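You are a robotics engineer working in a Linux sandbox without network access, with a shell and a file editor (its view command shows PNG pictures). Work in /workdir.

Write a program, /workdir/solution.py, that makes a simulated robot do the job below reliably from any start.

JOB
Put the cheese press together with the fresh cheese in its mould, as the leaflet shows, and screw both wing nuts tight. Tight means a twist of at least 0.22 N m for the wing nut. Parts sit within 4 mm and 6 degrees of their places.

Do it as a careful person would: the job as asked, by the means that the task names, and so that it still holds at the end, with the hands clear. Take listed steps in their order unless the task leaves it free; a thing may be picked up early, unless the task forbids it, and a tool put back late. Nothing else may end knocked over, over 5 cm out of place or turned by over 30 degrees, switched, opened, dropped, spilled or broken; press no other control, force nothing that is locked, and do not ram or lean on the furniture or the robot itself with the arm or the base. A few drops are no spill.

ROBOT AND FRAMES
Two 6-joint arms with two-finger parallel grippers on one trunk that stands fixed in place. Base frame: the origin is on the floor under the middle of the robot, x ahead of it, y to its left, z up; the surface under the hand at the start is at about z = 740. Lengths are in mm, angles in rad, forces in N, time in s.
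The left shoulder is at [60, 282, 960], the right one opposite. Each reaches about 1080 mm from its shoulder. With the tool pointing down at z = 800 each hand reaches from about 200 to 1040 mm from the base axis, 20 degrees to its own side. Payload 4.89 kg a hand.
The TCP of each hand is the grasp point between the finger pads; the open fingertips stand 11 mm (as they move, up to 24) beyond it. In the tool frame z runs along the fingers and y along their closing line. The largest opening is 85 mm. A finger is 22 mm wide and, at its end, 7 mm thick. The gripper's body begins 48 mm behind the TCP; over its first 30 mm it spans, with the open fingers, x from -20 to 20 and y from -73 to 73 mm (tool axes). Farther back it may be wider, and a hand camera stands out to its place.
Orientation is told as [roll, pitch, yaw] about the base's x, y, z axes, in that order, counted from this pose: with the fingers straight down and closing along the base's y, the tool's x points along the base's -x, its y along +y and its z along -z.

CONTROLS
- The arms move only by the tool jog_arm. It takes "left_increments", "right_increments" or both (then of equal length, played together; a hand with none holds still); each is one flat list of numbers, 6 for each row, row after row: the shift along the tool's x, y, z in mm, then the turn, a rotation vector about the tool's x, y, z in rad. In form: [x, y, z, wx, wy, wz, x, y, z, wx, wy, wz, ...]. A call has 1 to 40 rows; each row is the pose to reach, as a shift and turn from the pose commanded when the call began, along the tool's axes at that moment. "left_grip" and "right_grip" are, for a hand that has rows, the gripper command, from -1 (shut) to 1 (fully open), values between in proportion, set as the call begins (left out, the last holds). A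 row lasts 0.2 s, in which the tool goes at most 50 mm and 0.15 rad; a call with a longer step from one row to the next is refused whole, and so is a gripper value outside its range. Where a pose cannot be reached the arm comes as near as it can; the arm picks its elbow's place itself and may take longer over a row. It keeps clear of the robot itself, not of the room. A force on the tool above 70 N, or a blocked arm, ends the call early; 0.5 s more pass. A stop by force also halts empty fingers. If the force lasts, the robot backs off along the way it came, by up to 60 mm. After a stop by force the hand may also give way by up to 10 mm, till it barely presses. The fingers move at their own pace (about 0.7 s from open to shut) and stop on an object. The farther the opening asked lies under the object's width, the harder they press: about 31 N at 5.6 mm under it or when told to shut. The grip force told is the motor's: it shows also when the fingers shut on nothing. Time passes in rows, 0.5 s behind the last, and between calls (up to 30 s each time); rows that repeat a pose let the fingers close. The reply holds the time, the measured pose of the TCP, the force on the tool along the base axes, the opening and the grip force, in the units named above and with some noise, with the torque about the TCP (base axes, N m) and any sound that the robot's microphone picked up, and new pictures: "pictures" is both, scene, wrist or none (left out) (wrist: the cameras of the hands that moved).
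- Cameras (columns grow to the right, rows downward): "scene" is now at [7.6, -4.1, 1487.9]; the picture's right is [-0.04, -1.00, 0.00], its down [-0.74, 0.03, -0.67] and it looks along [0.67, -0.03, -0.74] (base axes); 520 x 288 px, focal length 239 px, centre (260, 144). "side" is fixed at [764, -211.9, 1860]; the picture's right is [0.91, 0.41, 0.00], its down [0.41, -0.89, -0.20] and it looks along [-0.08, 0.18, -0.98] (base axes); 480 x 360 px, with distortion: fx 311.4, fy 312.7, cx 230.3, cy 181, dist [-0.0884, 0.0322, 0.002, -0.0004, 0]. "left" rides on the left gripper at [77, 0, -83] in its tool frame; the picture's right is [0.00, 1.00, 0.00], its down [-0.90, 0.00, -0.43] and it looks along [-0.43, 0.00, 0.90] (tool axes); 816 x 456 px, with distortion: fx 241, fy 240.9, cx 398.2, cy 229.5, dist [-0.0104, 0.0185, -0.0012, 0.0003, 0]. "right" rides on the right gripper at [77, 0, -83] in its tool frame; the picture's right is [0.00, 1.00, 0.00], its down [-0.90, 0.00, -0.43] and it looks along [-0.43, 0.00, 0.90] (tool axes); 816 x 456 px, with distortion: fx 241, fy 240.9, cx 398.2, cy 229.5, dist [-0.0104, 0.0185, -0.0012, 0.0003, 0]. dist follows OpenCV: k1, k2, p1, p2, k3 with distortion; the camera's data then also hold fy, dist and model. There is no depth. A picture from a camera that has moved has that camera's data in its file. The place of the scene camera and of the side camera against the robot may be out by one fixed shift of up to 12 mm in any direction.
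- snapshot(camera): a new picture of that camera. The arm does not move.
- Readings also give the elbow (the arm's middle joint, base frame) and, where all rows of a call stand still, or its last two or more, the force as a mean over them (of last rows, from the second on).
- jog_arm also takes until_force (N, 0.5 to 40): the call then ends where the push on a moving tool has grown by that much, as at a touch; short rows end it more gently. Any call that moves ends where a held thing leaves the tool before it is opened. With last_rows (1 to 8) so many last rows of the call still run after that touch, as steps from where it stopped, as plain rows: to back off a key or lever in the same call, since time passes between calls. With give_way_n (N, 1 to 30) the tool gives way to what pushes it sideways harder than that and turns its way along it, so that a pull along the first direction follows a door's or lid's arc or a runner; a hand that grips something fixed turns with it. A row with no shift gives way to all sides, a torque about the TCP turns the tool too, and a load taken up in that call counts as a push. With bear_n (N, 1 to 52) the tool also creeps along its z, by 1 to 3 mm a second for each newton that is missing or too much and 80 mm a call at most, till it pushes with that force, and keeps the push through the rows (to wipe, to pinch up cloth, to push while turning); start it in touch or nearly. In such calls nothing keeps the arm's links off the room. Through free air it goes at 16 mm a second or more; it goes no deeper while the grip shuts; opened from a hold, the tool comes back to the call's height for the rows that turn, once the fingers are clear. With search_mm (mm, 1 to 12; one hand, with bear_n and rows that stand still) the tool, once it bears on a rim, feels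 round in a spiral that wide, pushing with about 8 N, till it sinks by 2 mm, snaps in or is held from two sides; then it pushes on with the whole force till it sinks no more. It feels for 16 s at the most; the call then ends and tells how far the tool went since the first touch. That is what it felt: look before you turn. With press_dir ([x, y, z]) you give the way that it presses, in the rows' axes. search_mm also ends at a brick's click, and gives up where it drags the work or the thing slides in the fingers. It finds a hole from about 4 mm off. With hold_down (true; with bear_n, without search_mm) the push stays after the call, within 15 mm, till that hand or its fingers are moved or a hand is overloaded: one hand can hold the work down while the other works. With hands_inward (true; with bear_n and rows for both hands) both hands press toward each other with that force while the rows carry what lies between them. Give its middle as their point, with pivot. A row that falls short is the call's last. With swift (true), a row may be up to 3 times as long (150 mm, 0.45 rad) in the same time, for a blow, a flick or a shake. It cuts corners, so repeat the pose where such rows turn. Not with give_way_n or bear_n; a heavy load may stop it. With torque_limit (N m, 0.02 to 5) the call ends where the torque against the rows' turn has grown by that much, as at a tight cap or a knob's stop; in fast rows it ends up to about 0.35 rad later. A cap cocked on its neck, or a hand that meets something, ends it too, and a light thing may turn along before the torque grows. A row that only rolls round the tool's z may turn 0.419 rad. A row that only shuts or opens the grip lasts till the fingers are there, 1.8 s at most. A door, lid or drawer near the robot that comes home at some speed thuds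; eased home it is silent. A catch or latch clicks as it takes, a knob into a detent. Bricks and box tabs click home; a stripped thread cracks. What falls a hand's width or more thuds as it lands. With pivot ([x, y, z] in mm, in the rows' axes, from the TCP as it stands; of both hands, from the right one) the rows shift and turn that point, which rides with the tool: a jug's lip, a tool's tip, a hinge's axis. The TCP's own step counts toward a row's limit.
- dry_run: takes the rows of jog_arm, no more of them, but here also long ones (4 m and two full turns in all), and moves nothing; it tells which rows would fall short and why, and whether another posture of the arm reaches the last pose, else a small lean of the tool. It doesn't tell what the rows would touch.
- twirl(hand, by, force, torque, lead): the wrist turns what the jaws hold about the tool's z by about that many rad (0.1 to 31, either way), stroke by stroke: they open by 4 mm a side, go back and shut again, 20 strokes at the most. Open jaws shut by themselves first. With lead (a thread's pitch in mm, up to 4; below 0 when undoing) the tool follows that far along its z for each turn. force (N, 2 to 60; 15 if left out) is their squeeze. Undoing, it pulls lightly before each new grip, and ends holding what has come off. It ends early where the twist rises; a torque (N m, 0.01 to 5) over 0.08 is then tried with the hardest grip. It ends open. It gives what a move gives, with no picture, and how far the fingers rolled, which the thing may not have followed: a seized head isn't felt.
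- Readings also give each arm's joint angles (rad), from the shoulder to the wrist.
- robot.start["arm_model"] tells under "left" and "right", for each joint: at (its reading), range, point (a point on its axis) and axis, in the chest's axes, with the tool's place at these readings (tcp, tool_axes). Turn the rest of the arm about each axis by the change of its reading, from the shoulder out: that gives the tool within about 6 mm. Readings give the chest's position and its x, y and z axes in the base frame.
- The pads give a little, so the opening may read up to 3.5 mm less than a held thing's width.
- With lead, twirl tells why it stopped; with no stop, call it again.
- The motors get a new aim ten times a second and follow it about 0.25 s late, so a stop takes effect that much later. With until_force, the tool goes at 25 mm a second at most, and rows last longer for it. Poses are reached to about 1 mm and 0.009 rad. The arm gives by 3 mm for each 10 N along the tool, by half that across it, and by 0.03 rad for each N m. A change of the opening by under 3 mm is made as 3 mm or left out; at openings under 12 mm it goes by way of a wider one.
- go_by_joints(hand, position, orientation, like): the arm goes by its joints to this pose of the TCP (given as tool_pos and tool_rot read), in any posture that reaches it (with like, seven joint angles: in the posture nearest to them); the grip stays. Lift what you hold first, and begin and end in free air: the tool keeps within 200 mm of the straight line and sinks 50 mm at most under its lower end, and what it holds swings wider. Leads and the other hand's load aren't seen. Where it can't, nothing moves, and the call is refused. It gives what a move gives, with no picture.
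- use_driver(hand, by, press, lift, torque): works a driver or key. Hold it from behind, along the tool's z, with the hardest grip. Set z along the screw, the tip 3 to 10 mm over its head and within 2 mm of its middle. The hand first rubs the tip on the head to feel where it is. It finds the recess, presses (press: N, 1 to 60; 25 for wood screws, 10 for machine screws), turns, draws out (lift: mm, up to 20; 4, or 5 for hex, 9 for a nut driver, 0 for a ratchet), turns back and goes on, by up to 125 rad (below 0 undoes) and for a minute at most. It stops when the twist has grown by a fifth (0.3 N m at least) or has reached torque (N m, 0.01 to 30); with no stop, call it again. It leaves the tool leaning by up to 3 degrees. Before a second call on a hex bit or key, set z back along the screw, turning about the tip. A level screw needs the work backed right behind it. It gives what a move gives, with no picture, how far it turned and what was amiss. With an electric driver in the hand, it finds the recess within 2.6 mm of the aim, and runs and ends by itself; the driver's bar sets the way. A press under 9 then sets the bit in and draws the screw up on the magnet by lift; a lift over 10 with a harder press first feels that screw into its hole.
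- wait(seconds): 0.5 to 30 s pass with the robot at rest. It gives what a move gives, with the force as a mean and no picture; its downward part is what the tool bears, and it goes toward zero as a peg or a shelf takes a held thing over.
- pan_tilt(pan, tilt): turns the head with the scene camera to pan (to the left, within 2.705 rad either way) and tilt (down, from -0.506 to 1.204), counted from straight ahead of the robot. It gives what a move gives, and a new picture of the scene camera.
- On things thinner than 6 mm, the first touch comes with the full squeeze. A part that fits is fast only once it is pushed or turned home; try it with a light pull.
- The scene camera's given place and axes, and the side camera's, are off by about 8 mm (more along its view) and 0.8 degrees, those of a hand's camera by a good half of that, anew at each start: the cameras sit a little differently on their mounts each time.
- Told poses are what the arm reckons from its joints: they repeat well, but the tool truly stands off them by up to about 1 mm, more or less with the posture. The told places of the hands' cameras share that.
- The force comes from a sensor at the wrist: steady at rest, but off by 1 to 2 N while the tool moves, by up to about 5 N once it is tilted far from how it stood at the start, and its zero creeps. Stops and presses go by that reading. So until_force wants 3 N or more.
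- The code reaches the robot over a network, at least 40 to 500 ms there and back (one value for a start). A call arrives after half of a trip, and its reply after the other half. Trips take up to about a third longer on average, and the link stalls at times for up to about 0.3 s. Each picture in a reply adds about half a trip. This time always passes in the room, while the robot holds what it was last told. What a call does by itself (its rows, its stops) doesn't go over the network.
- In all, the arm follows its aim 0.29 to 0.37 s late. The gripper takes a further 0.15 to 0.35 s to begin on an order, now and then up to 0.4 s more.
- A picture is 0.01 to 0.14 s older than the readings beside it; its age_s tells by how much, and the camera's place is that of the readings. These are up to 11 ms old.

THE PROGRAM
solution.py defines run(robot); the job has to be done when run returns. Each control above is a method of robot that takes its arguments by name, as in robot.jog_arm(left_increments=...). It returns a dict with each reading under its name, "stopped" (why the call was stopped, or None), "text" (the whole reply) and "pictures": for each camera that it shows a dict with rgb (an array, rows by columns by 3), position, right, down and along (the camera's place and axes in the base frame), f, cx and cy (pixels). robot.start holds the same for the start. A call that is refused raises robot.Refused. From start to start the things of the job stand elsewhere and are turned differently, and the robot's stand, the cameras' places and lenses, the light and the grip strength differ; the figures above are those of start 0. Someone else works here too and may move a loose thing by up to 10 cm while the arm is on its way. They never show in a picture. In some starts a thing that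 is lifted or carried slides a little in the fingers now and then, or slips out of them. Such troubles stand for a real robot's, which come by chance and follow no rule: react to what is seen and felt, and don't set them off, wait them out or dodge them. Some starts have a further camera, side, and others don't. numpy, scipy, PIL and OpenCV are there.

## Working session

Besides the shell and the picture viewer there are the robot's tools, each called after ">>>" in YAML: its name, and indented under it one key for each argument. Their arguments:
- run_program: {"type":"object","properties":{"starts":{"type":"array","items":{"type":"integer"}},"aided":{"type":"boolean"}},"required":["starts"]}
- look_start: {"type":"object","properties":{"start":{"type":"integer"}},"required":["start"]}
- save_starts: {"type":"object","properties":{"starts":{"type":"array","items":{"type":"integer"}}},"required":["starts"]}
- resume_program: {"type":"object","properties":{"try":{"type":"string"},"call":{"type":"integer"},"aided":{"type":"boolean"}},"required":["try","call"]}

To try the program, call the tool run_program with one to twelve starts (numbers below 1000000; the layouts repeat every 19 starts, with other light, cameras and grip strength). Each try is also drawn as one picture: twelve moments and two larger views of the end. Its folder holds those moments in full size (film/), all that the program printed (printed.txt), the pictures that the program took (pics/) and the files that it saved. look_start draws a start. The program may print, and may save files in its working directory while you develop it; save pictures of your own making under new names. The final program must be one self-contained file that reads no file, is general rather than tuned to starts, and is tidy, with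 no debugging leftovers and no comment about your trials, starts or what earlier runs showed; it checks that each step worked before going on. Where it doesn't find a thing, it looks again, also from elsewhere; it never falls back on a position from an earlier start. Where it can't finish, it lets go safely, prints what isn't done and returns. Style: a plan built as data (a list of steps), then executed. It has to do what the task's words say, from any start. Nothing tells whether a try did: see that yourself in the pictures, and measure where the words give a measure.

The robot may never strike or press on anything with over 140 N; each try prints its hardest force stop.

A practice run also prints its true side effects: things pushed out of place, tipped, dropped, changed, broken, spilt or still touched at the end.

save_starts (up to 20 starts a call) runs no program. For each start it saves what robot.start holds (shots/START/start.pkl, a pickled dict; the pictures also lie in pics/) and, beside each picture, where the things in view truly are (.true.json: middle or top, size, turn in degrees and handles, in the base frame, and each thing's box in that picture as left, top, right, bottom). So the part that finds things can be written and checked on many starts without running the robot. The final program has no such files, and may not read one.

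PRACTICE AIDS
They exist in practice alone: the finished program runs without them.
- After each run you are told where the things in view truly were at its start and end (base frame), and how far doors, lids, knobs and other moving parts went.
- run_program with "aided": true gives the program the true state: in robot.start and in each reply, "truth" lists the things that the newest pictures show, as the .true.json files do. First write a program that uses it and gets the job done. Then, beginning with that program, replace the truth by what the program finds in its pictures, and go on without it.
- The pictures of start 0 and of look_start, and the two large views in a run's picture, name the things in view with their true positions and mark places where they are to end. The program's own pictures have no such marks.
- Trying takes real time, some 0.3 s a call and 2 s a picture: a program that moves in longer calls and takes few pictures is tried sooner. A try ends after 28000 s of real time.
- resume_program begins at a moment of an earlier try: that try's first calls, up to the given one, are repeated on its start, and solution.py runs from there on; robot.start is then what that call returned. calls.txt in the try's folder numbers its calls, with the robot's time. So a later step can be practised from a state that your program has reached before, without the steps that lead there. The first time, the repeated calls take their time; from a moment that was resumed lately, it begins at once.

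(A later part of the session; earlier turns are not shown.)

>>> run_program:
  starts: [200,201,202,203,204,205,206,207,211,218]

```text
start 200: the program ran to its end; ended at 1452 s after 667 calls; force stops 0; side effects: none; picture: runs/031_start200/film.png
truly, at the start (base frame, mm): cheese press base middle [594.0, -82.0, 858.0], turned 170.0 degrees; whey tray middle [542.0, 90.0, 750.0], turned 176.0 degrees; mould strainer middle [522.0, 276.0, 749.0], turned 165.0 degrees; cheese mould middle [692.0, 321.0, 772.0], turned -47.0 degrees; fresh cheese middle [699.0, 62.0, 761.0], turned 180.0 degrees; press follower middle [816.0, 310.0, 757.0], turned -63.0 degrees; pusher block middle [829.0, -30.0, 763.0], turned -42.0 degrees; press bar middle [512.0, -345.0, 749.0], turned -94.0 degrees; spring spacer middle [573.0, -208.0, 747.0], turned -128.0 degrees; press spring middle [633.0, -409.0, 759.0], turned -124.0 degrees; brass collar middle [636.0, -219.0, 744.0], turned 36.0 degrees; spring spacer middle [627.0, -365.0, 747.0], turned -178.0 degrees; press spring middle [589.0, -446.0, 759.0], turned 137.0 degrees; brass collar middle [604.0, -307.0, 744.0], turned -126.0 degrees; wing nut middle [532.0, -552.0, 749.0], turned -46.0 degrees; wing nut middle [613.0, -580.0, 749.0], turned 94.0 degrees
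truly, at the end (base frame, mm): cheese press base middle [593.0, -83.0, 858.0], turned 171.0 degrees; whey tray middle [594.0, -83.0, 781.0], turned 170.0 degrees; mould strainer middle [594.0, -84.0, 783.0], turned 166.0 degrees; cheese mould middle [594.0, -85.0, 811.0], turned -47.0 degrees; fresh cheese middle [595.0, -84.0, 799.0], turned -180.0 degrees; press follower middle [593.0, -84.0, 837.0], turned -62.0 degrees; pusher block middle [592.0, -84.0, 853.0], turned -40.0 degrees; press bar middle [593.0, -83.0, 885.0], turned 170.0 degrees; spring spacer middle [677.0, -98.0, 901.0], turned -124.0 degrees; press spring middle [678.0, -96.0, 927.0], turned -65.0 degrees; brass collar middle [678.0, -97.0, 950.0], turned 34.0 degrees; spring spacer middle [509.0, -69.0, 901.0], turned 171.0 degrees; press spring middle [509.0, -71.0, 927.0], turned 113.0 degrees; brass collar middle [509.0, -70.0, 950.0], turned -156.0 degrees; wing nut middle [677.0, -97.0, 966.0], turned -30.0 degrees; wing nut middle [509.0, -69.0, 966.0], turned -157.0 degrees
- look the table over
- see that the base stands within reach
- set the whey tray between the pins of the base
- set the strainer into the tray
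- stand the mould in the strainer
- put the cheese into the mould
- lay the follower on the cheese
- set the pusher block over the follower's knob
  trouble: the pusher block is no longer where it was seen
- slide the bar down both rods
- slide a spacer onto a rod
- slide a spacer onto a rod
- slide a spring onto a rod
- slide a spring onto a rod
- slide a collar onto a rod
- slide a collar onto a rod
- screw a wing nut down a rod
- screw a wing nut down a rod
- tighten both wing nuts
- take the hands clear
The press is put together and both wing nuts are tight.

start 201: the program ran to its end; ended at 1784 s after 648 calls; force stops 0; side effects: none; picture: runs/031_start201/film.png
truly, at the start (base frame, mm): cheese press base middle [792.0, -2.0, 858.0], turned -73.0 degrees; whey tray middle [570.0, 204.0, 750.0], turned -171.0 degrees; mould strainer middle [860.0, 215.0, 749.0], turned -67.0 degrees; cheese mould middle [582.0, 374.0, 772.0], turned 113.0 degrees; fresh cheese middle [893.0, 337.0, 761.0], turned 137.0 degrees; press follower middle [765.0, 335.0, 757.0], turned -100.0 degrees; pusher block middle [595.0, 2.0, 763.0], turned -95.0 degrees; press bar middle [582.0, -414.0, 749.0], turned -84.0 degrees; spring spacer middle [539.0, -36.0, 747.0], turned -42.0 degrees; press spring middle [661.0, -242.0, 759.0], turned -8.0 degrees; brass collar middle [628.0, -164.0, 744.0], turned 101.0 degrees; spring spacer middle [575.0, -131.0, 747.0], turned -153.0 degrees; press spring middle [644.0, -72.0, 759.0], turned -79.0 degrees; brass collar middle [551.0, -223.0, 744.0], turned 124.0 degrees; wing nut middle [674.0, -500.0, 749.0], turned 37.0 degrees; wing nut middle [690.0, -328.0, 749.0], turned -50.0 degrees
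truly, at the end (base frame, mm): cheese press base middle [788.0, 9.0, 858.0], turned -74.0 degrees; whey tray middle [789.0, 9.0, 781.0], turned -163.0 degrees; mould strainer middle [789.0, 8.0, 783.0], turned -53.0 degrees; cheese mould middle [788.0, 7.0, 811.0], turned 112.0 degrees; fresh cheese middle [786.0, 6.0, 799.0], turned 106.0 degrees; press follower middle [789.0, 7.0, 837.0], turned -101.0 degrees; pusher block middle [789.0, 8.0, 853.0], turned -98.0 degrees; press bar middle [788.0, 8.0, 885.0], turned -74.0 degrees; spring spacer middle [764.0, 90.0, 901.0], turned -50.0 degrees; press spring middle [765.0, 88.0, 927.0], turned -34.0 degrees; brass collar middle [812.0, -74.0, 950.0], turned 95.0 degrees; spring spacer middle [812.0, -73.0, 902.0], turned -150.0 degrees; press spring middle [810.0, -74.0, 928.0], turned -84.0 degrees; brass collar middle [764.0, 90.0, 950.0], turned 90.0 degrees; wing nut middle [764.0, 90.0, 966.0], turned 160.0 degrees; wing nut middle [812.0, -73.0, 966.0], turned -45.0 degrees
- look the table over
- see that the base stands within reach
- set the whey tray between the pins of the base
- set the strainer into the tray
- stand the mould in the strainer
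- put the cheese into the mould
- lay the follower on the cheese
- set the pusher block over the follower's knob
- slide the bar down both rods
- slide a spacer onto a rod
- slide a spacer onto a rod
- slide a spring onto a rod
- slide a spring onto a rod
- slide a collar onto a rod
- slide a collar onto a rod
- screw a wing nut down a rod
- screw a wing nut down a rod
- tighten both wing nuts
  trouble: the wing nut lies otherwise than it seemed
- take the hands clear
The press is put together and both wing nuts are tight.

start 202: the program ran to its end; ended at 941 s after 509 calls; force stops 0; side effects: none; picture: runs/031_start202/film.png
truly, at the start (base frame, mm): cheese press base middle [761.0, -50.0, 858.0], turned 180.0 degrees; whey tray middle [550.0, 198.0, 750.0], turned 2.0 degrees; mould strainer middle [480.0, 383.0, 749.0], turned -115.0 degrees; cheese mould middle [601.0, 378.0, 772.0], turned -64.0 degrees; fresh cheese middle [807.0, 129.0, 761.0], turned 103.0 degrees; press follower middle [822.0, 376.0, 757.0], turned -49.0 degrees; pusher block middle [644.0, -426.0, 763.0], turned 127.0 degrees; press bar middle [496.0, -295.0, 749.0], turned -91.0 degrees; spring spacer middle [620.0, -253.0, 747.0], turned 106.0 degrees; press spring middle [579.0, -114.0, 759.0], turned -19.0 degrees; brass collar middle [511.0, -95.0, 744.0], turned 126.0 degrees; spring spacer middle [601.0, -184.0, 747.0], turned -29.0 degrees; press spring middle [464.0, -89.0, 759.0], turned 153.0 degrees; brass collar middle [517.0, -502.0, 744.0], turned 76.0 degrees; wing nut middle [434.0, -409.0, 749.0], turned -120.0 degrees; wing nut middle [583.0, -53.0, 749.0], turned -65.0 degrees
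truly, at the end (base frame, mm): cheese press base middle [722.0, -50.0, 858.0], turned -178.0 degrees; whey tray middle [722.0, -50.0, 781.0], turned 2.0 degrees; mould strainer middle [722.0, -49.0, 784.0], turned -118.0 degrees; cheese mould middle [722.0, -50.0, 812.0], turned -63.0 degrees; fresh cheese middle [721.0, -48.0, 801.0], turned 101.0 degrees; press follower middle [721.0, -50.0, 839.0], turned -50.0 degrees; pusher block middle [722.0, -50.0, 855.0], turned 123.0 degrees; press bar middle [722.0, -50.0, 887.0], turned -178.0 degrees; spring spacer middle [807.0, -48.0, 903.0], turned 107.0 degrees; press spring middle [636.0, -53.0, 929.0], turned -2.0 degrees; brass collar middle [636.0, -53.0, 952.0], turned 131.0 degrees; spring spacer middle [636.0, -53.0, 903.0], turned -27.0 degrees; press spring middle [805.0, -47.0, 929.0], turned 153.0 degrees; brass collar middle [806.0, -47.0, 952.0], turned 136.0 degrees; wing nut middle [434.0, -409.0, 749.0], turned -120.0 degrees; wing nut middle [637.0, -53.0, 968.0], turned 135.0 degrees
- look the table over
- see that the base stands within reach
- set the whey tray between the pins of the base
- set the strainer into the tray
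- stand the mould in the strainer
- put the cheese into the mould
- lay the follower on the cheese
- set the pusher block over the follower's knob
- slide the bar down both rods
- slide a spacer onto a rod
- slide a spacer onto a rod
- slide a spring onto a rod
- slide a spring onto a rod
- slide a collar onto a rod
- slide a collar onto a rod
- screw a wing nut down a rod
- screw a wing nut down a rod
  trouble: the left arm did not get there (it fell short)
  trouble: the left arm did not get there (it fell short)
  trouble: the left arm did not get there (it fell short)
  trouble: the left arm did not get there (it fell short)
  trouble: the left arm did not get there (it fell short)
  trouble: the left arm did not get there (it fell short)
  trouble: the left arm did not get there (it fell short)
  trouble: the left arm did not get there (it fell short)
- take the hands clear
  trouble: the left arm did not get there (it fell short)
  trouble: the left arm did not get there (it fell short)
  trouble: row 1 steps farther than a row can; nothing moved
  trouble: row 1 steps farther than a row can; nothing moved
  trouble: row 1 steps farther than a row can; nothing moved
  trouble: row 1 steps farther than a row can; nothing moved
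  trouble: row 1 steps farther than a row can; nothing moved
  trouble: row 1 steps farther than a row can; nothing moved
Not done: screw a wing nut down a rod; tighten both wing nuts; take the hands clear.

start 203: the program ran to its end; ended at 1424 s after 655 calls; force stops 0; side effects: none; picture: runs/031_start203/film.png
truly, at the start (base frame, mm): cheese press base middle [586.0, 59.0, 858.0], turned 22.0 degrees; whey tray middle [547.0, 250.0, 750.0], turned -89.0 degrees; mould strainer middle [505.0, 434.0, 749.0], turned 34.0 degrees; cheese mould middle [623.0, 401.0, 772.0], turned -93.0 degrees; fresh cheese middle [812.0, 285.0, 768.0], turned -77.0 degrees; press follower middle [754.0, 387.0, 757.0], turned -86.0 degrees; pusher block middle [617.0, -92.0, 763.0], turned 175.0 degrees; press bar middle [470.0, -201.0, 749.0], turned -91.0 degrees; spring spacer middle [590.0, -426.0, 747.0], turned -14.0 degrees; press spring middle [837.0, -48.0, 759.0], turned -67.0 degrees; brass collar middle [560.0, -88.0, 744.0], turned -154.0 degrees; spring spacer middle [646.0, -261.0, 747.0], turned 29.0 degrees; press spring middle [537.0, -265.0, 759.0], turned 136.0 degrees; brass collar middle [628.0, -165.0, 744.0], turned 109.0 degrees; wing nut middle [529.0, -325.0, 749.0], turned 21.0 degrees; wing nut middle [491.0, -464.0, 749.0], turned 61.0 degrees
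truly, at the end (base frame, mm): cheese press base middle [586.0, 58.0, 858.0], turned 22.0 degrees; whey tray middle [586.0, 59.0, 781.0], turned -68.0 degrees; mould strainer middle [584.0, 58.0, 783.0], turned 33.0 degrees; cheese mould middle [584.0, 57.0, 811.0], turned -96.0 degrees; fresh cheese middle [586.0, 59.0, 799.0], turned -132.0 degrees; press follower middle [584.0, 57.0, 837.0], turned -88.0 degrees; pusher block middle [584.0, 57.0, 853.0], turned 174.0 degrees; press bar middle [586.0, 58.0, 885.0], turned -159.0 degrees; spring spacer middle [665.0, 90.0, 901.0], turned -6.0 degrees; press spring middle [664.0, 92.0, 927.0], turned -99.0 degrees; brass collar middle [507.0, 26.0, 950.0], turned -158.0 degrees; spring spacer middle [506.0, 27.0, 901.0], turned 25.0 degrees; press spring middle [507.0, 25.0, 927.0], turned 129.0 degrees; brass collar middle [665.0, 90.0, 950.0], turned 86.0 degrees; wing nut middle [507.0, 27.0, 966.0], turned -44.0 degrees; wing nut middle [665.0, 90.0, 966.0], turned 177.0 degrees
- look the table over
- see that the base stands within reach
- set the whey tray between the pins of the base
- set the strainer into the tray
- stand the mould in the strainer
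- put the cheese into the mould
- lay the follower on the cheese
- set the pusher block over the follower's knob
- slide the bar down both rods
- slide a spacer onto a rod
- slide a spacer onto a rod
- slide a spring onto a rod
- slide a spring onto a rod
- slide a collar onto a rod
- slide a collar onto a rod
- screw a wing nut down a rod
- screw a wing nut down a rod
- tighten both wing nuts
- take the hands clear
The press is put together and both wing nuts are tight.

start 204: the program ran to its end; ended at 1515 s after 694 calls; force stops 0; side effects: none; picture: runs/031_start204/film.png
truly, at the start (base frame, mm): cheese press base middle [658.0, 27.0, 858.0], turned -87.0 degrees; whey tray middle [501.0, -17.0, 750.0], turned 95.0 degrees; mould strainer middle [503.0, 402.0, 749.0], turned -1.0 degrees; cheese mould middle [648.0, 388.0, 772.0], turned -84.0 degrees; fresh cheese middle [820.0, 294.0, 761.0], turned -142.0 degrees; press follower middle [755.0, 424.0, 757.0], turned -142.0 degrees; pusher block middle [506.0, 149.0, 763.0], turned 38.0 degrees; press bar middle [504.0, -204.0, 749.0], turned -92.0 degrees; spring spacer middle [592.0, -214.0, 747.0], turned -142.0 degrees; press spring middle [655.0, -122.0, 759.0], turned -46.0 degrees; brass collar middle [660.0, -293.0, 744.0], turned 78.0 degrees; spring spacer middle [773.0, -48.0, 747.0], turned 111.0 degrees; press spring middle [551.0, -406.0, 759.0], turned 30.0 degrees; brass collar middle [441.0, -213.0, 744.0], turned 74.0 degrees; wing nut middle [516.0, -466.0, 749.0], turned 84.0 degrees; wing nut middle [607.0, -377.0, 749.0], turned -95.0 degrees
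truly, at the end (base frame, mm): cheese press base middle [659.0, 26.0, 858.0], turned -87.0 degrees; whey tray middle [658.0, 26.0, 781.0], turned 94.0 degrees; mould strainer middle [658.0, 25.0, 783.0], turned -1.0 degrees; cheese mould middle [658.0, 25.0, 811.0], turned -84.0 degrees; fresh cheese middle [659.0, 24.0, 799.0], turned -142.0 degrees; press follower middle [658.0, 26.0, 837.0], turned -141.0 degrees; pusher block middle [658.0, 27.0, 853.0], turned 38.0 degrees; press bar middle [659.0, 26.0, 885.0], turned -87.0 degrees; spring spacer middle [654.0, 112.0, 901.0], turned -146.0 degrees; press spring middle [663.0, -58.0, 928.0], turned -50.0 degrees; brass collar middle [664.0, -59.0, 950.0], turned 69.0 degrees; spring spacer middle [663.0, -59.0, 902.0], turned 101.0 degrees; press spring middle [653.0, 114.0, 927.0], turned 43.0 degrees; brass collar middle [654.0, 111.0, 950.0], turned 31.0 degrees; wing nut middle [654.0, 111.0, 966.0], turned 147.0 degrees; wing nut middle [664.0, -59.0, 966.0], turned -44.0 degrees
- look the table over
- see that the base stands within reach
- set the whey tray between the pins of the base
- set the strainer into the tray
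- stand the mould in the strainer
- put the cheese into the mould
- lay the follower on the cheese
- set the pusher block over the follower's knob
- slide the bar down both rods
- slide a spacer onto a rod
- slide a spacer onto a rod
- slide a spring onto a rod
- slide a spring onto a rod
  trouble: it has slipped out of the fingers
- slide a collar onto a rod
- slide a collar onto a rod
- screw a wing nut down a rod
  trouble: the wing nut was not between the fingers (18 mm)
- screw a wing nut down a rod
  trouble: the wing nut was not between the fingers (38 mm)
- tighten both wing nuts
- take the hands clear
The press is put together and both wing nuts are tight.

start 205: the program ran to its end; ended at 1645 s after 782 calls; force stops 0; side effects: none; picture: runs/031_start205/film.png
truly, at the start (base frame, mm): cheese press base middle [678.0, 16.0, 858.0], turned -178.0 degrees; whey tray middle [540.0, 266.0, 750.0], turned 90.0 degrees; mould strainer middle [661.0, 375.0, 749.0], turned -104.0 degrees; cheese mould middle [518.0, 451.0, 772.0], turned -57.0 degrees; fresh cheese middle [797.0, 286.0, 761.0], turned 173.0 degrees; press follower middle [812.0, 161.0, 757.0], turned -155.0 degrees; pusher block middle [638.0, -133.0, 763.0], turned 166.0 degrees; press bar middle [488.0, -185.0, 749.0], turned 87.0 degrees; spring spacer middle [606.0, 164.0, 747.0], turned 22.0 degrees; press spring middle [540.0, -246.0, 759.0], turned -131.0 degrees; brass collar middle [517.0, -9.0, 744.0], turned -10.0 degrees; spring spacer middle [646.0, -258.0, 747.0], turned -104.0 degrees; press spring middle [625.0, -213.0, 759.0], turned -22.0 degrees; brass collar middle [489.0, -337.0, 744.0], turned -67.0 degrees; wing nut middle [565.0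, -417.0, 749.0], turned 4.0 degrees; wing nut middle [558.0, -164.0, 749.0], turned 77.0 degrees
truly, at the end (base frame, mm): cheese press base middle [675.0, 12.0, 858.0], turned 180.0 degrees; whey tray middle [674.0, 13.0, 781.0], turned 90.0 degrees; mould strainer middle [675.0, 12.0, 783.0], turned -105.0 degrees; cheese mould middle [676.0, 12.0, 811.0], turned -59.0 degrees; fresh cheese middle [675.0, 13.0, 799.0], turned 166.0 degrees; press follower middle [675.0, 12.0, 837.0], turned -160.0 degrees; pusher block middle [675.0, 12.0, 853.0], turned -5.0 degrees; press bar middle [676.0, 12.0, 885.0], turned 179.0 degrees; spring spacer middle [760.0, 11.0, 901.0], turned 21.0 degrees; press spring middle [589.0, 14.0, 927.0], turned -161.0 degrees; brass collar middle [760.0, 12.0, 950.0], turned -17.0 degrees; spring spacer middle [590.0, 13.0, 901.0], turned -119.0 degrees; press spring middle [759.0, 12.0, 927.0], turned -27.0 degrees; brass collar middle [590.0, 12.0, 950.0], turned -94.0 degrees; wing nut middle [590.0, 13.0, 966.0], turned 114.0 degrees; wing nut middle [760.0, 12.0, 966.0], turned -153.0 degrees
- look the table over
- see that the base stands within reach
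- set the whey tray between the pins of the base
- set the strainer into the tray
- stand the mould in the strainer
- put the cheese into the mould
- lay the follower on the cheese
- set the pusher block over the follower's knob
  trouble: the pusher block is no longer where it was seen
  trouble: it has slipped out of the fingers
- slide the bar down both rods
- slide a spacer onto a rod
- slide a spacer onto a rod
- slide a spring onto a rod
- slide a spring onto a rod
- slide a collar onto a rod
- slide a collar onto a rod
- screw a wing nut down a rod
- screw a wing nut down a rod
  trouble: it has slipped out of the fingers
- tighten both wing nuts
- take the hands clear
The press is put together and both wing nuts are tight.

start 206: the program ran to its end; ended at 1365 s after 642 calls; force stops 0; side effects: none; picture: runs/031_start206/film.png
truly, at the start (base frame, mm): cheese press base middle [770.0, 6.0, 858.0], turned -88.0 degrees; whey tray middle [596.0, 199.0, 750.0], turned 23.0 degrees; mould strainer middle [528.0, 375.0, 749.0], turned -92.0 degrees; cheese mould middle [632.0, 345.0, 772.0], turned 67.0 degrees; fresh cheese middle [815.0, 238.0, 771.0], turned 157.0 degrees; press follower middle [753.0, 375.0, 757.0], turned -24.0 degrees; pusher block middle [517.0, -48.0, 763.0], turned 34.0 degrees; press bar middle [552.0, 52.0, 749.0], turned 20.0 degrees; spring spacer middle [490.0, -197.0, 747.0], turned -144.0 degrees; press spring middle [494.0, -332.0, 759.0], turned -67.0 degrees; brass collar middle [619.0, -304.0, 744.0], turned 10.0 degrees; spring spacer middle [552.0, -311.0, 747.0], turned -90.0 degrees; press spring middle [521.0, -497.0, 759.0], turned -114.0 degrees; brass collar middle [494.0, -376.0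, 744.0], turned -169.0 degrees; wing nut middle [623.0, -431.0, 749.0], turned -145.0 degrees; wing nut middle [557.0, -231.0, 749.0], turned -14.0 degrees
truly, at the end (base frame, mm): cheese press base middle [770.0, 6.0, 858.0], turned -87.0 degrees; whey tray middle [770.0, 6.0, 781.0], turned 3.0 degrees; mould strainer middle [770.0, 4.0, 783.0], turned -91.0 degrees; cheese mould middle [770.0, 4.0, 811.0], turned 53.0 degrees; fresh cheese middle [768.0, 3.0, 799.0], turned 159.0 degrees; press follower middle [770.0, 4.0, 837.0], turned -22.0 degrees; pusher block middle [770.0, 4.0, 853.0], turned 35.0 degrees; press bar middle [770.0, 6.0, 885.0], turned 92.0 degrees; spring spacer middle [773.0, -79.0, 902.0], turned -141.0 degrees; press spring middle [773.0, -79.0, 928.0], turned -128.0 degrees; brass collar middle [774.0, -80.0, 950.0], turned 9.0 degrees; spring spacer middle [766.0, 91.0, 901.0], turned -101.0 degrees; press spring middle [766.0, 89.0, 927.0], turned -52.0 degrees; brass collar middle [766.0, 91.0, 950.0], turned 154.0 degrees; wing nut middle [766.0, 91.0, 966.0], turned 155.0 degrees; wing nut middle [774.0, -79.0, 966.0], turned 2.0 degrees
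- look the table over
- see that the base stands within reach
- set the whey tray between the pins of the base
- set the strainer into the tray
- stand the mould in the strainer
- put the cheese into the mould
- lay the follower on the cheese
- set the pusher block over the follower's knob
- slide the bar down both rods
- slide a spacer onto a rod
- slide a spacer onto a rod
- slide a spring onto a rod
- slide a spring onto a rod
- slide a collar onto a rod
- slide a collar onto a rod
- screw a wing nut down a rod
- screw a wing nut down a rod
- tighten both wing nuts
- take the hands clear
The press is put together and both wing nuts are tight.

start 207: the program ran to its end; ended at 1400 s after 661 calls; force stops 0; side effects: none; picture: runs/031_start207/film.png
truly, at the start (base frame, mm): cheese press base middle [650.0, 35.0, 858.0], turned -90.0 degrees; whey tray middle [495.0, 112.0, 750.0], turned 97.0 degrees; mould strainer middle [534.0, 431.0, 749.0], turned -26.0 degrees; cheese mould middle [656.0, 427.0, 772.0], turned 121.0 degrees; fresh cheese middle [564.0, 272.0, 761.0], turned 146.0 degrees; press follower middle [869.0, 345.0, 757.0], turned 26.0 degrees; pusher block middle [605.0, 190.0, 763.0], turned -176.0 degrees; press bar middle [481.0, -205.0, 749.0], turned 93.0 degrees; spring spacer middle [832.0, -53.0, 747.0], turned 171.0 degrees; press spring middle [806.0, 24.0, 759.0], turned 51.0 degrees; brass collar middle [558.0, -217.0, 744.0], turned -67.0 degrees; spring spacer middle [547.0, -110.0, 747.0], turned -93.0 degrees; press spring middle [479.0, -12.0, 759.0], turned 57.0 degrees; brass collar middle [499.0, -429.0, 744.0], turned -34.0 degrees; wing nut middle [552.0, -479.0, 749.0], turned 168.0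 degrees; wing nut middle [586.0, -395.0, 749.0], turned -116.0 degrees
truly, at the end (base frame, mm): cheese press base middle [651.0, 35.0, 858.0], turned -91.0 degrees; whey tray middle [650.0, 35.0, 781.0], turned 89.0 degrees; mould strainer middle [651.0, 34.0, 783.0], turned -27.0 degrees; cheese mould middle [652.0, 34.0, 811.0], turned 122.0 degrees; fresh cheese middle [651.0, 36.0, 800.0], turned 129.0 degrees; press follower middle [651.0, 35.0, 838.0], turned 27.0 degrees; pusher block middle [650.0, 35.0, 854.0], turned 152.0 degrees; press bar middle [651.0, 35.0, 886.0], turned 89.0 degrees; spring spacer middle [653.0, 121.0, 901.0], turned 165.0 degrees; press spring middle [649.0, -48.0, 928.0], turned 50.0 degrees; brass collar middle [650.0, -51.0, 951.0], turned -67.0 degrees; spring spacer middle [649.0, -50.0, 902.0], turned -90.0 degrees; press spring middle [651.0, 122.0, 927.0], turned 38.0 degrees; brass collar middle [652.0, 121.0, 950.0], turned -6.0 degrees; wing nut middle [652.0, 120.0, 966.0], turned -65.0 degrees; wing nut middle [650.0, -50.0, 966.0], turned -14.0 degrees
- look the table over
- see that the base stands within reach
- set the whey tray between the pins of the base
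- set the strainer into the tray
- stand the mould in the strainer
- put the cheese into the mould
- lay the follower on the cheese
- set the pusher block over the follower's knob
- slide the bar down both rods
- slide a spacer onto a rod
- slide a spacer onto a rod
- slide a spring onto a rod
- slide a spring onto a rod
- slide a collar onto a rod
- slide a collar onto a rod
- screw a wing nut down a rod
- screw a wing nut down a rod
- tighten both wing nuts
- take the hands clear
The press is put together and both wing nuts are tight.

start 211: the program ran to its end; ended at 1793 s after 765 calls; force stops 0; side effects: none; picture: runs/031_start211/film.png
truly, at the start (base frame, mm): cheese press base middle [739.0, -9.0, 858.0], turned 1.0 degrees; whey tray middle [589.0, 250.0, 750.0], turned -80.0 degrees; mould strainer middle [560.0, 378.0, 749.0], turned -107.0 degrees; cheese mould middle [773.0, 358.0, 772.0], turned -37.0 degrees; fresh cheese middle [771.0, 131.0, 768.0], turned 119.0 degrees; press follower middle [888.0, 326.0, 757.0], turned 34.0 degrees; pusher block middle [682.0, -265.0, 763.0], turned -62.0 degrees; press bar middle [527.0, -243.0, 749.0], turned 83.0 degrees; spring spacer middle [663.0, -133.0, 747.0], turned 140.0 degrees; press spring middle [560.0, -107.0, 759.0], turned -163.0 degrees; brass collar middle [620.0, -405.0, 744.0], turned -85.0 degrees; spring spacer middle [549.0, 11.0, 747.0], turned -145.0 degrees; press spring middle [569.0, -404.0, 759.0], turned 114.0 degrees; brass collar middle [684.0, -408.0, 744.0], turned -148.0 degrees; wing nut middle [696.0, -454.0, 749.0], turned -178.0 degrees; wing nut middle [591.0, -511.0, 749.0], turned -41.0 degrees
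truly, at the end (base frame, mm): cheese press base middle [712.0, -10.0, 858.0], turned 5.0 degrees; whey tray middle [713.0, -10.0, 781.0], turned -86.0 degrees; mould strainer middle [713.0, -10.0, 783.0], turned -104.0 degrees; cheese mould middle [714.0, -10.0, 811.0], turned -32.0 degrees; fresh cheese middle [711.0, -10.0, 800.0], turned 79.0 degrees; press follower middle [714.0, -10.0, 837.0], turned 81.0 degrees; pusher block middle [714.0, -11.0, 853.0], turned -57.0 degrees; press bar middle [713.0, -11.0, 885.0], turned 4.0 degrees; spring spacer middle [797.0, -4.0, 902.0], turned 131.0 degrees; press spring middle [799.0, -3.0, 928.0], turned 163.0 degrees; brass collar middle [798.0, -3.0, 950.0], turned -86.0 degrees; spring spacer middle [627.0, -18.0, 901.0], turned -145.0 degrees; press spring middle [628.0, -20.0, 927.0], turned 102.0 degrees; brass collar middle [627.0, -18.0, 950.0], turned 95.0 degrees; wing nut middle [797.0, -3.0, 966.0], turned 120.0 degrees; wing nut middle [628.0, -18.0, 966.0], turned -147.0 degrees
- look the table over
- see that the base stands within reach
- set the whey tray between the pins of the base
  trouble: it has slipped out of the fingers
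- set the strainer into the tray
- stand the mould in the strainer
- put the cheese into the mould
- lay the follower on the cheese
- set the pusher block over the follower's knob
- slide the bar down both rods
- slide a spacer onto a rod
- slide a spacer onto a rod
- slide a spring onto a rod
- slide a spring onto a rod
- slide a collar onto a rod
  trouble: it has slipped out of the fingers
- slide a collar onto a rod
  trouble: the collar is no longer where it was seen
- screw a wing nut down a rod
- screw a wing nut down a rod
- tighten both wing nuts
- take the hands clear
The press is put together and both wing nuts are tight.

start 218: the program ran to its end; ended at 1560 s after 654 calls; force stops 0; side effects: none; picture: runs/031_start218/film.png
truly, at the start (base frame, mm): cheese press base middle [762.0, -109.0, 858.0], turned -141.0 degrees; whey tray middle [572.0, 121.0, 750.0], turned -127.0 degrees; mould strainer middle [573.0, 275.0, 749.0], turned -172.0 degrees; cheese mould middle [760.0, 312.0, 772.0], turned -38.0 degrees; fresh cheese middle [699.0, 128.0, 771.0], turned 8.0 degrees; press follower middle [810.0, 208.0, 757.0], turned 103.0 degrees; pusher block middle [611.0, -361.0, 763.0], turned -139.0 degrees; press bar middle [547.0, -397.0, 749.0], turned -90.0 degrees; spring spacer middle [599.0, -102.0, 747.0], turned 93.0 degrees; press spring middle [515.0, -112.0, 759.0], turned -155.0 degrees; brass collar middle [649.0, -583.0, 744.0], turned -146.0 degrees; spring spacer middle [538.0, -205.0, 747.0], turned 11.0 degrees; press spring middle [626.0, -303.0, 759.0], turned -117.0 degrees; brass collar middle [618.0, -483.0, 744.0], turned -169.0 degrees; wing nut middle [557.0, -595.0, 749.0], turned 132.0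 degrees; wing nut middle [685.0, -337.0, 749.0], turned -171.0 degrees
truly, at the end (base frame, mm): cheese press base middle [748.0, -107.0, 858.0], turned -141.0 degrees; whey tray middle [748.0, -107.0, 781.0], turned -140.0 degrees; mould strainer middle [747.0, -108.0, 783.0], turned -171.0 degrees; cheese mould middle [745.0, -108.0, 811.0], turned -36.0 degrees; fresh cheese middle [747.0, -106.0, 799.0], turned 11.0 degrees; press follower middle [745.0, -108.0, 837.0], turned 105.0 degrees; pusher block middle [745.0, -107.0, 853.0], turned -179.0 degrees; press bar middle [748.0, -107.0, 885.0], turned -141.0 degrees; spring spacer middle [682.0, -161.0, 902.0], turned 94.0 degrees; press spring middle [812.0, -52.0, 927.0], turned -177.0 degrees; brass collar middle [813.0, -53.0, 950.0], turned -116.0 degrees; spring spacer middle [814.0, -53.0, 901.0], turned 0.0 degrees; press spring middle [680.0, -161.0, 928.0], turned -75.0 degrees; brass collar middle [681.0, -162.0, 950.0], turned -172.0 degrees; wing nut middle [813.0, -53.0, 966.0], turned -46.0 degrees; wing nut middle [682.0, -161.0, 966.0], turned 125.0 degrees
- look the table over
- see that the base stands within reach
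- set the whey tray between the pins of the base
- set the strainer into the tray
- stand the mould in the strainer
- put the cheese into the mould
- lay the follower on the cheese
- set the pusher block over the follower's knob
- slide the bar down both rods
- slide a spacer onto a rod
- slide a spacer onto a rod
- slide a spring onto a rod
- slide a spring onto a rod
- slide a collar onto a rod
- slide a collar onto a rod
- screw a wing nut down a rod
- screw a wing nut down a rod
- tighten both wing nuts
- take the hands clear
The press is put together and both wing nuts are tight.
```

```bash
cd /workdir && ls runs/031_start202 && tail -45 runs/031_start202/calls.txt | cut -c1-330
```

```text
calls.txt
film
film.png
pics
printed.txt
solution.py
459 859.9 s jog_arm
460 864.8 s jog_arm
461 866.1 s jog_arm
462 869.0 s jog_arm
463 870.2 s jog_arm
464 875.5 s jog_arm
465 877.4 s jog_arm
466 880.3 s jog_arm
467 881.8 s jog_arm
468 885.9 s jog_arm
469 887.1 s jog_arm
470 888.8 s jog_arm
471 891.2 s jog_arm
472 895.1 s jog_arm
473 896.4 s jog_arm
474 897.7 s jog_arm
475 899.0 s jog_arm
476 901.2 s jog_arm
477 902.1 s jog_arm
478 903.4 s jog_arm
479 904.6 s jog_arm
480 906.9 s jog_arm
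481 907.8 s jog_arm
482 909.1 s jog_arm
483 910.4 s jog_arm
484 912.6 s jog_arm
485 913.5 s jog_arm
486 914.8 s jog_arm
487 917.5 s jog_arm
488 918.4 s jog_arm
489 919.6 s jog_arm
490 921.9 s jog_arm
491 922.8 s jog_arm
492 924.1 s jog_arm
493 926.3 s jog_arm
494 927.2 s jog_arm
495 928.5 s jog_arm
496 930.7 s jog_arm
497 931.6 s jog_arm
498 932.9 s jog_arm
499 934.0 s jog_arm
500 934.9 s jog_arm
501 936.2 s jog_arm
502 937.7 s jog_arm
503 939.9 s jog_arm
```

View /workdir/runs/031_start202/film.png

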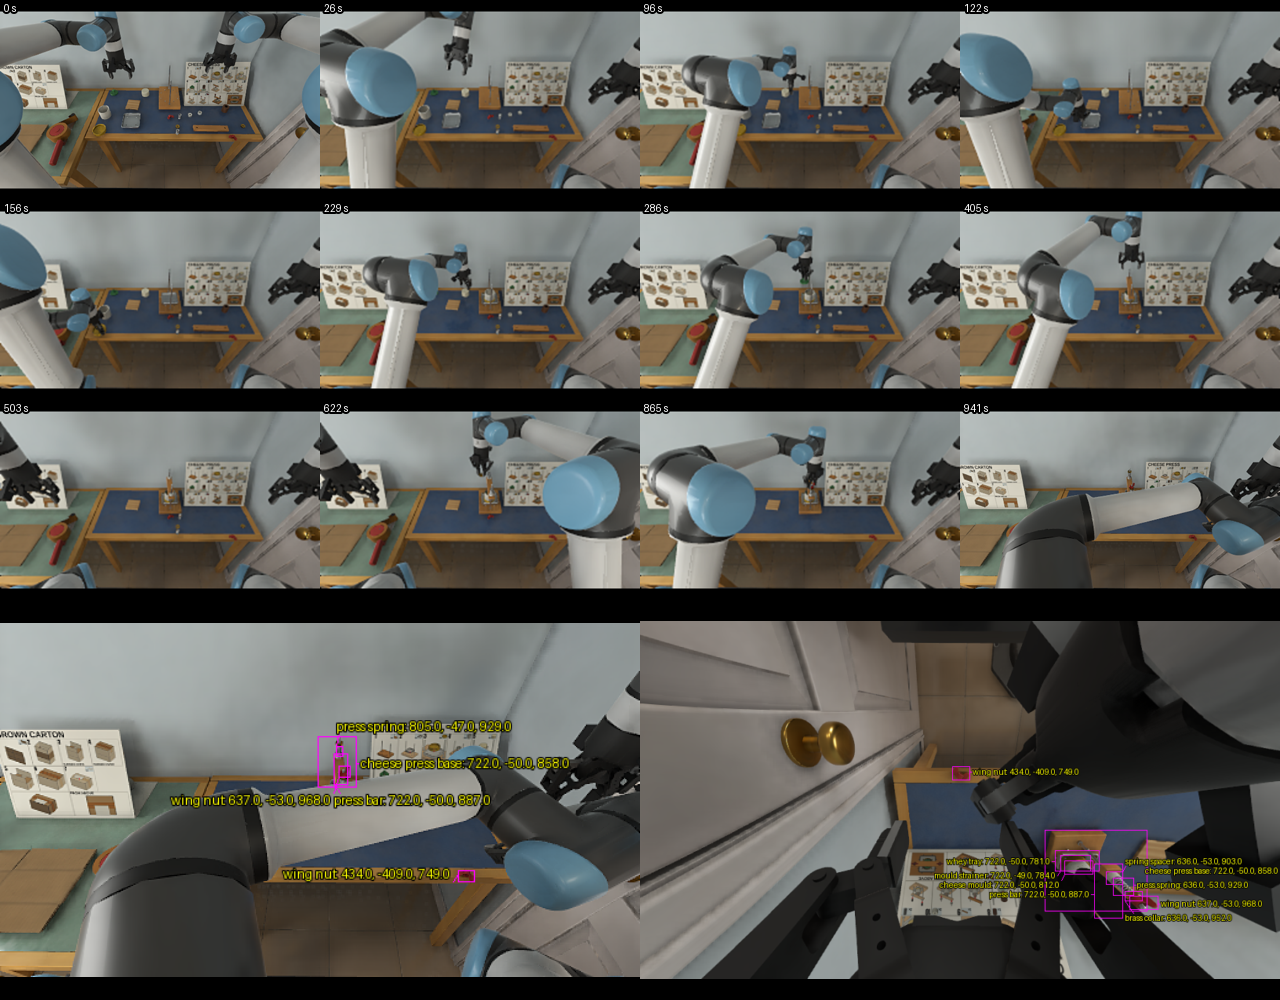

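```bash
cd /workdir && cat src/e_hand.py
```

```text
# ---------------------------------------------------------------- moving a hand

BEYOND_REACH = -4.0  # counts as the clearance of a stance that the arm can't take


class Dropped(Trouble):
    """The held thing has left the fingers."""


class Bumped(Trouble):
    """The arm has met something where nothing was known to be."""


class Hand:
    """One arm: moves it by stances (x, y, z, yaw, tilt), clear of all that is known, and looks through its camera."""

    MARGIN = 18.0

    def __init__(self, robot, side, world):
        self.robot, self.side, self.world = robot, side, world
        self.outward = 1 if side == "left" else -1
        self.other = None
        self.reading = robot.start
        self.aim = self.measured
        self.q = wound(side, stance_of(self.aim))
        self.opening = FULL_OPENING
        self.camera = HandCamera(robot.start["pictures"][side], self.aim)
        self.home = None     # where it waits while the other hand works
        self.thing = None    # what it holds,
        self.grip = None     # by which grip,
        self.gripped = None  # that thing's pose in the tool frame as it was taken,
        self.hold = None     # and as it was last seen
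        self.glimpses = []   # the views of it since the last long move

    # readings

    def read(self, name):
        return self.reading[f"{self.side}_{name}"]

    @property
    def measured(self):
        return Pose(vec(*self.read("tool_pos")), Rotation.from_euler("xyz", self.read("tool_rot")).as_matrix() @ TOOL_DOWN)

    @property
    def width(self):
        return self.read("gripper_width")

    def look(self):
        """A new view; it also tells how the held thing now sits in the fingers."""
        view = self.camera.view(self.robot.snapshot(camera=self.side)["pictures"][self.side], self.width)
        if self.thing:
            self.glimpses = self.glimpses[-2:] + [view.in_tool_frame()]
            level = view.tool.R.T @ turn(UP * self.q[3])
            held = fit_held(Thing(self.thing.kind, self.gripped), self.glimpses, level)
            if self.grip.gentle and (match(held, self.glimpses) or 0) < STILL_THERE:  # the opening can't tell that
                raise Dropped(f"the {held.kind.name} is not in the fingers")
            self.hold = held.pose
            view.load = Thing(self.thing.kind, view.tool @ self.hold)
        return view

    # keeping clear

    def clearance(self, stances, opening=None, without=(), load=None, table=True):
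        """The least gap of arm, hand and load (a thing and its hold) at each stance."""
        stances = np.atleast_2d(stances)
        joints, arm, arm_radii = arm_posture(self.side, stances)
        balls = hand_balls(self.opening if opening is None else opening)
        if load:
            carried = load[0].kind.balls()
            balls = np.vstack([balls, np.c_[load[1](carried[:, :3]), carried[:, 3]]])
        hand = np.einsum("nij,kj->nki", tool_axes(stances[:, 3], stances[:, 4]), balls[:, :3]) + stances[:, None, :3]
        blocks = self.world.blocks(without, table) + self.other.outline()
        gap = gaps(np.concatenate([arm, hand], 1), np.r_[arm_radii, balls[:, 3]], blocks, far=2 * self.MARGIN).min(1)
        return np.where(within_reach(joints), gap, np.minimum(gap, BEYOND_REACH))

    def outline(self):
        """This arm at rest, as an obstacle to the other one."""
        q = self.q if self.home is None else self.home
        _, centres, radii = arm_posture(self.side, q[None])
        balls = [*zip(centres[0, ::2], radii[::2] + 25), (tool_pose(q)(UP * -40), 85), (tool_pose(q)(UP * -130), 105)]
        return [drum(r, (c[2] - r, c[2] + r), *c[:2]) for c, r in balls]

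    def find_way(self, goal, lowest):
        """A path that keeps as low as what lies under it allows, and between its ends no lower than `lowest`."""
        load = self.thing and (self.thing, self.hold)
        ends = self.clearance([self.q, goal], load=load)
        if not within_reach(arm_posture(self.side, goal[None])[0])[0]:
            raise Trouble("that place is out of reach")

        def clear(path, wanted=self.MARGIN / 2):
            steps = subdivide(path, 8, 0.05)
            away = np.linalg.norm((steps[:, None] - [self.q, goal]) * (1, 1, 1, 60, 200), axis=2)
            needed = np.minimum(np.minimum(ends, 6) - 1.5 + (away - 25).clip(0) / 12, wanted).min(1)
            return (self.clearance(steps, load=load) >= needed).all()

        if np.linalg.norm((goal - self.q)[:2]) < 25 and clear([self.q, goal]):
            return [goal]
        chance = np.random.default_rng(0)
        for attempt in range(40):
            between = []
            for share in np.linspace(0, 1, min(2, (attempt + 7) // 8) + 2)[1:-1]:
                q = self.q + (goal - self.q) * (share + chance.uniform(-0.5, 0.5, 5)).clip(0, 1)
                between.append(vec(*(q[:2] + chance.normal(0, 30 + 3 * attempt, 2)), 0, q[3], q[4] * chance.random()))
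            route = subdivide(np.array([self.q, *between, goal]) * (1, 1, 0, 1, 1), 18, 0.1)
            heights = lowest + np.arange(0, max(1160 - lowest, 60), 20.0)
            grid = route[:, None] + heights[:, None] * (0, 0, 1, 0, 0)
            free = self.clearance(grid.reshape(-1, 5), load=load).reshape(len(route), -1)
            free = free >= np.minimum(self.MARGIN, free.max(1, keepdims=True) - 1)
            floor = heights[free.argmax(1)]
            floor[[0, -1]] = np.maximum(floor[[0, -1]], (self.q[2], goal[2]))
            apart = np.abs(np.arange(len(route))[:, None] - np.arange(len(route)))
            for profile in ((floor - 30 * (apart - 1).clip(0)).max(1), np.full(len(route), floor.max())):
                path = [self.q, *(route + profile[:, None] * (0, 0, 1, 0, 0)), goal]
                if clear(path, self.MARGIN / (2 if attempt < 8 else 4)):
                    return path[1:]
        raise Trouble("no clear way there")

    # moving

    def jog(self, poses, opening=None, **options):
        """One call of the arm through these poses; keeps count of what it has been told."""
        rows = [self.aim.inv @ pose for pose in poses]
        options[f"{self.side}_increments"] = [float(v) for row in rows for v in (*row.p, *rotvec(row.R))]
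        if opening is not None:
            self.opening = float(np.clip(opening, 0, FULL_OPENING))
            options[f"{self.side}_grip"] = 2 * self.opening / FULL_OPENING - 1
        self.reading = self.robot.jog_arm(**options)
        stopped, start, now = self.reading["stopped"], self.aim, self.measured
        if stopped and "row's line" in stopped and "torque_limit" not in options:
            way = unit(poses[-1].p - start.p)
            self.aim = Pose(start.p + way * ((now.p - start.p) @ way), poses[-1].R)
        elif stopped or {"bear_n", "give_way_n"} & set(options):
            self.aim = now
        else:
            self.aim = poses[-1]
        self.q = wound(self.side, stance_of(self.aim))
        if self.thing and stopped and "left the tool" in stopped:
            raise Dropped("it has slipped out of the fingers")
        return stopped

    def move(self, *stances, step=36.0, angle=0.135, rest=0, **options):
        """Goes through the stances in straight lines. Returns why it stopped short, if it did."""
        rows = subdivide([self.q, *stances], step, angle)[1:]
        rows = np.vstack([rows] + [rows[-1:]] * rest)
        while len(rows):
            turned = np.linalg.norm(rows[:40, 3:] - self.q[3:], axis=1)
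            count = int(np.argmax(np.r_[turned > 3.0, True]))
            stopped = self.jog([tool_pose(q) for q in rows[:count]], **options)
            if stopped:
                return stopped
            rows = rows[count:]
        return None

    def go(self, *stances, **options):
        """A move through free air, which has to arrive. What it falls short by is allowed for in the next one."""
        stopped = self.move(*stances, **options)
        miss = self.aim.inv @ self.measured
        if stopped or np.linalg.norm(miss.p) > 6 or np.linalg.norm(rotvec(miss.R)) > 0.06:
            self.aim = self.measured
            self.q = wound(self.side, stance_of(self.aim))
            raise (Bumped if stopped else Trouble)(f"the {self.side} arm did not get there ({stopped or 'it fell short'})")
        self.aim = self.aim @ Pose(miss.p / 2, turn(rotvec(miss.R) / 2))

    def roll(self, by, pace=0.39, sink=0.0, **options):
        """Turns the tool about its own axis, clockwise from above, by so much a row. Returns why it stopped short."""
        shares = np.linspace(0, 1, math.ceil(abs(by) / pace) + 1)[1:]
        return self.jog([self.aim @ Pose(UP * sink * s, turn(UP * by * s)) for s in (*shares, 1, 1)], **options)

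    def travel(self, goal, lowest=TABLE_Z + 90):
        """Goes to the goal round what is in the way. A part is carried slowly, and no higher than need be."""
        lowest = min(lowest, self.q[2], goal[2]) if self.thing else lowest
        path, self.glimpses = self.find_way(wound(self.side, goal), lowest), []
        self.go(*thinned([self.q, *path]), rest=1, step=20.0 if self.thing else 36.0)

    def park(self):
        if self.home is None:
            places = np.array([(x, y * self.outward, 1130, 0, 0) for x in (360, 420) for y in range(430, 229, -50)], float)
            self.home = places[self.clearance(places, FULL_OPENING).clip(max=30).argmax()]
        if np.abs((self.q - self.home) * (1, 1, 1, 50, 50)).max() > 4:
            self.travel(self.home)

    def set_opening(self, opening):
        self.jog([self.aim], opening)

    def close(self, grip):
        """Returns whether the fingers have met what they should."""
        self.set_opening(max(0, grip.width - grip.squeeze))
        for more in (0.6, 1.2) if grip.gentle else ():
            if self.read("grip_force") < 1.0:
                self.set_opening(grip.width + 3)
                self.set_opening(grip.width - grip.squeeze - more)
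        return grip.width - grip.give < self.width < grip.width + 3

    def release(self, grip, rise):
        self.set_opening(grip.width + grip.slack)
        self.go(raised(self.q, 10), raised(self.q, rise), step=15, rest=1)

    def near(self, q):
        """The stance with its yaw counted from the present one."""
        return vec(*q[:3], self.q[3] + wrap(q[3] - self.q[3]), q[4])


def thinned(path):
    """The corners of a path, without its start and the points that lie on a straight stretch."""
    path = np.array(path)
    path = path[np.r_[True, np.abs(np.diff(path, axis=0)).max(1) > 1e-6]]
    ways = unit(np.diff(path, axis=0) * (1, 1, 1, 200, 200))
    return [*path[1:-1][(ways[:-1] * ways[1:]).sum(1) < 0.9999], path[-1]]
```

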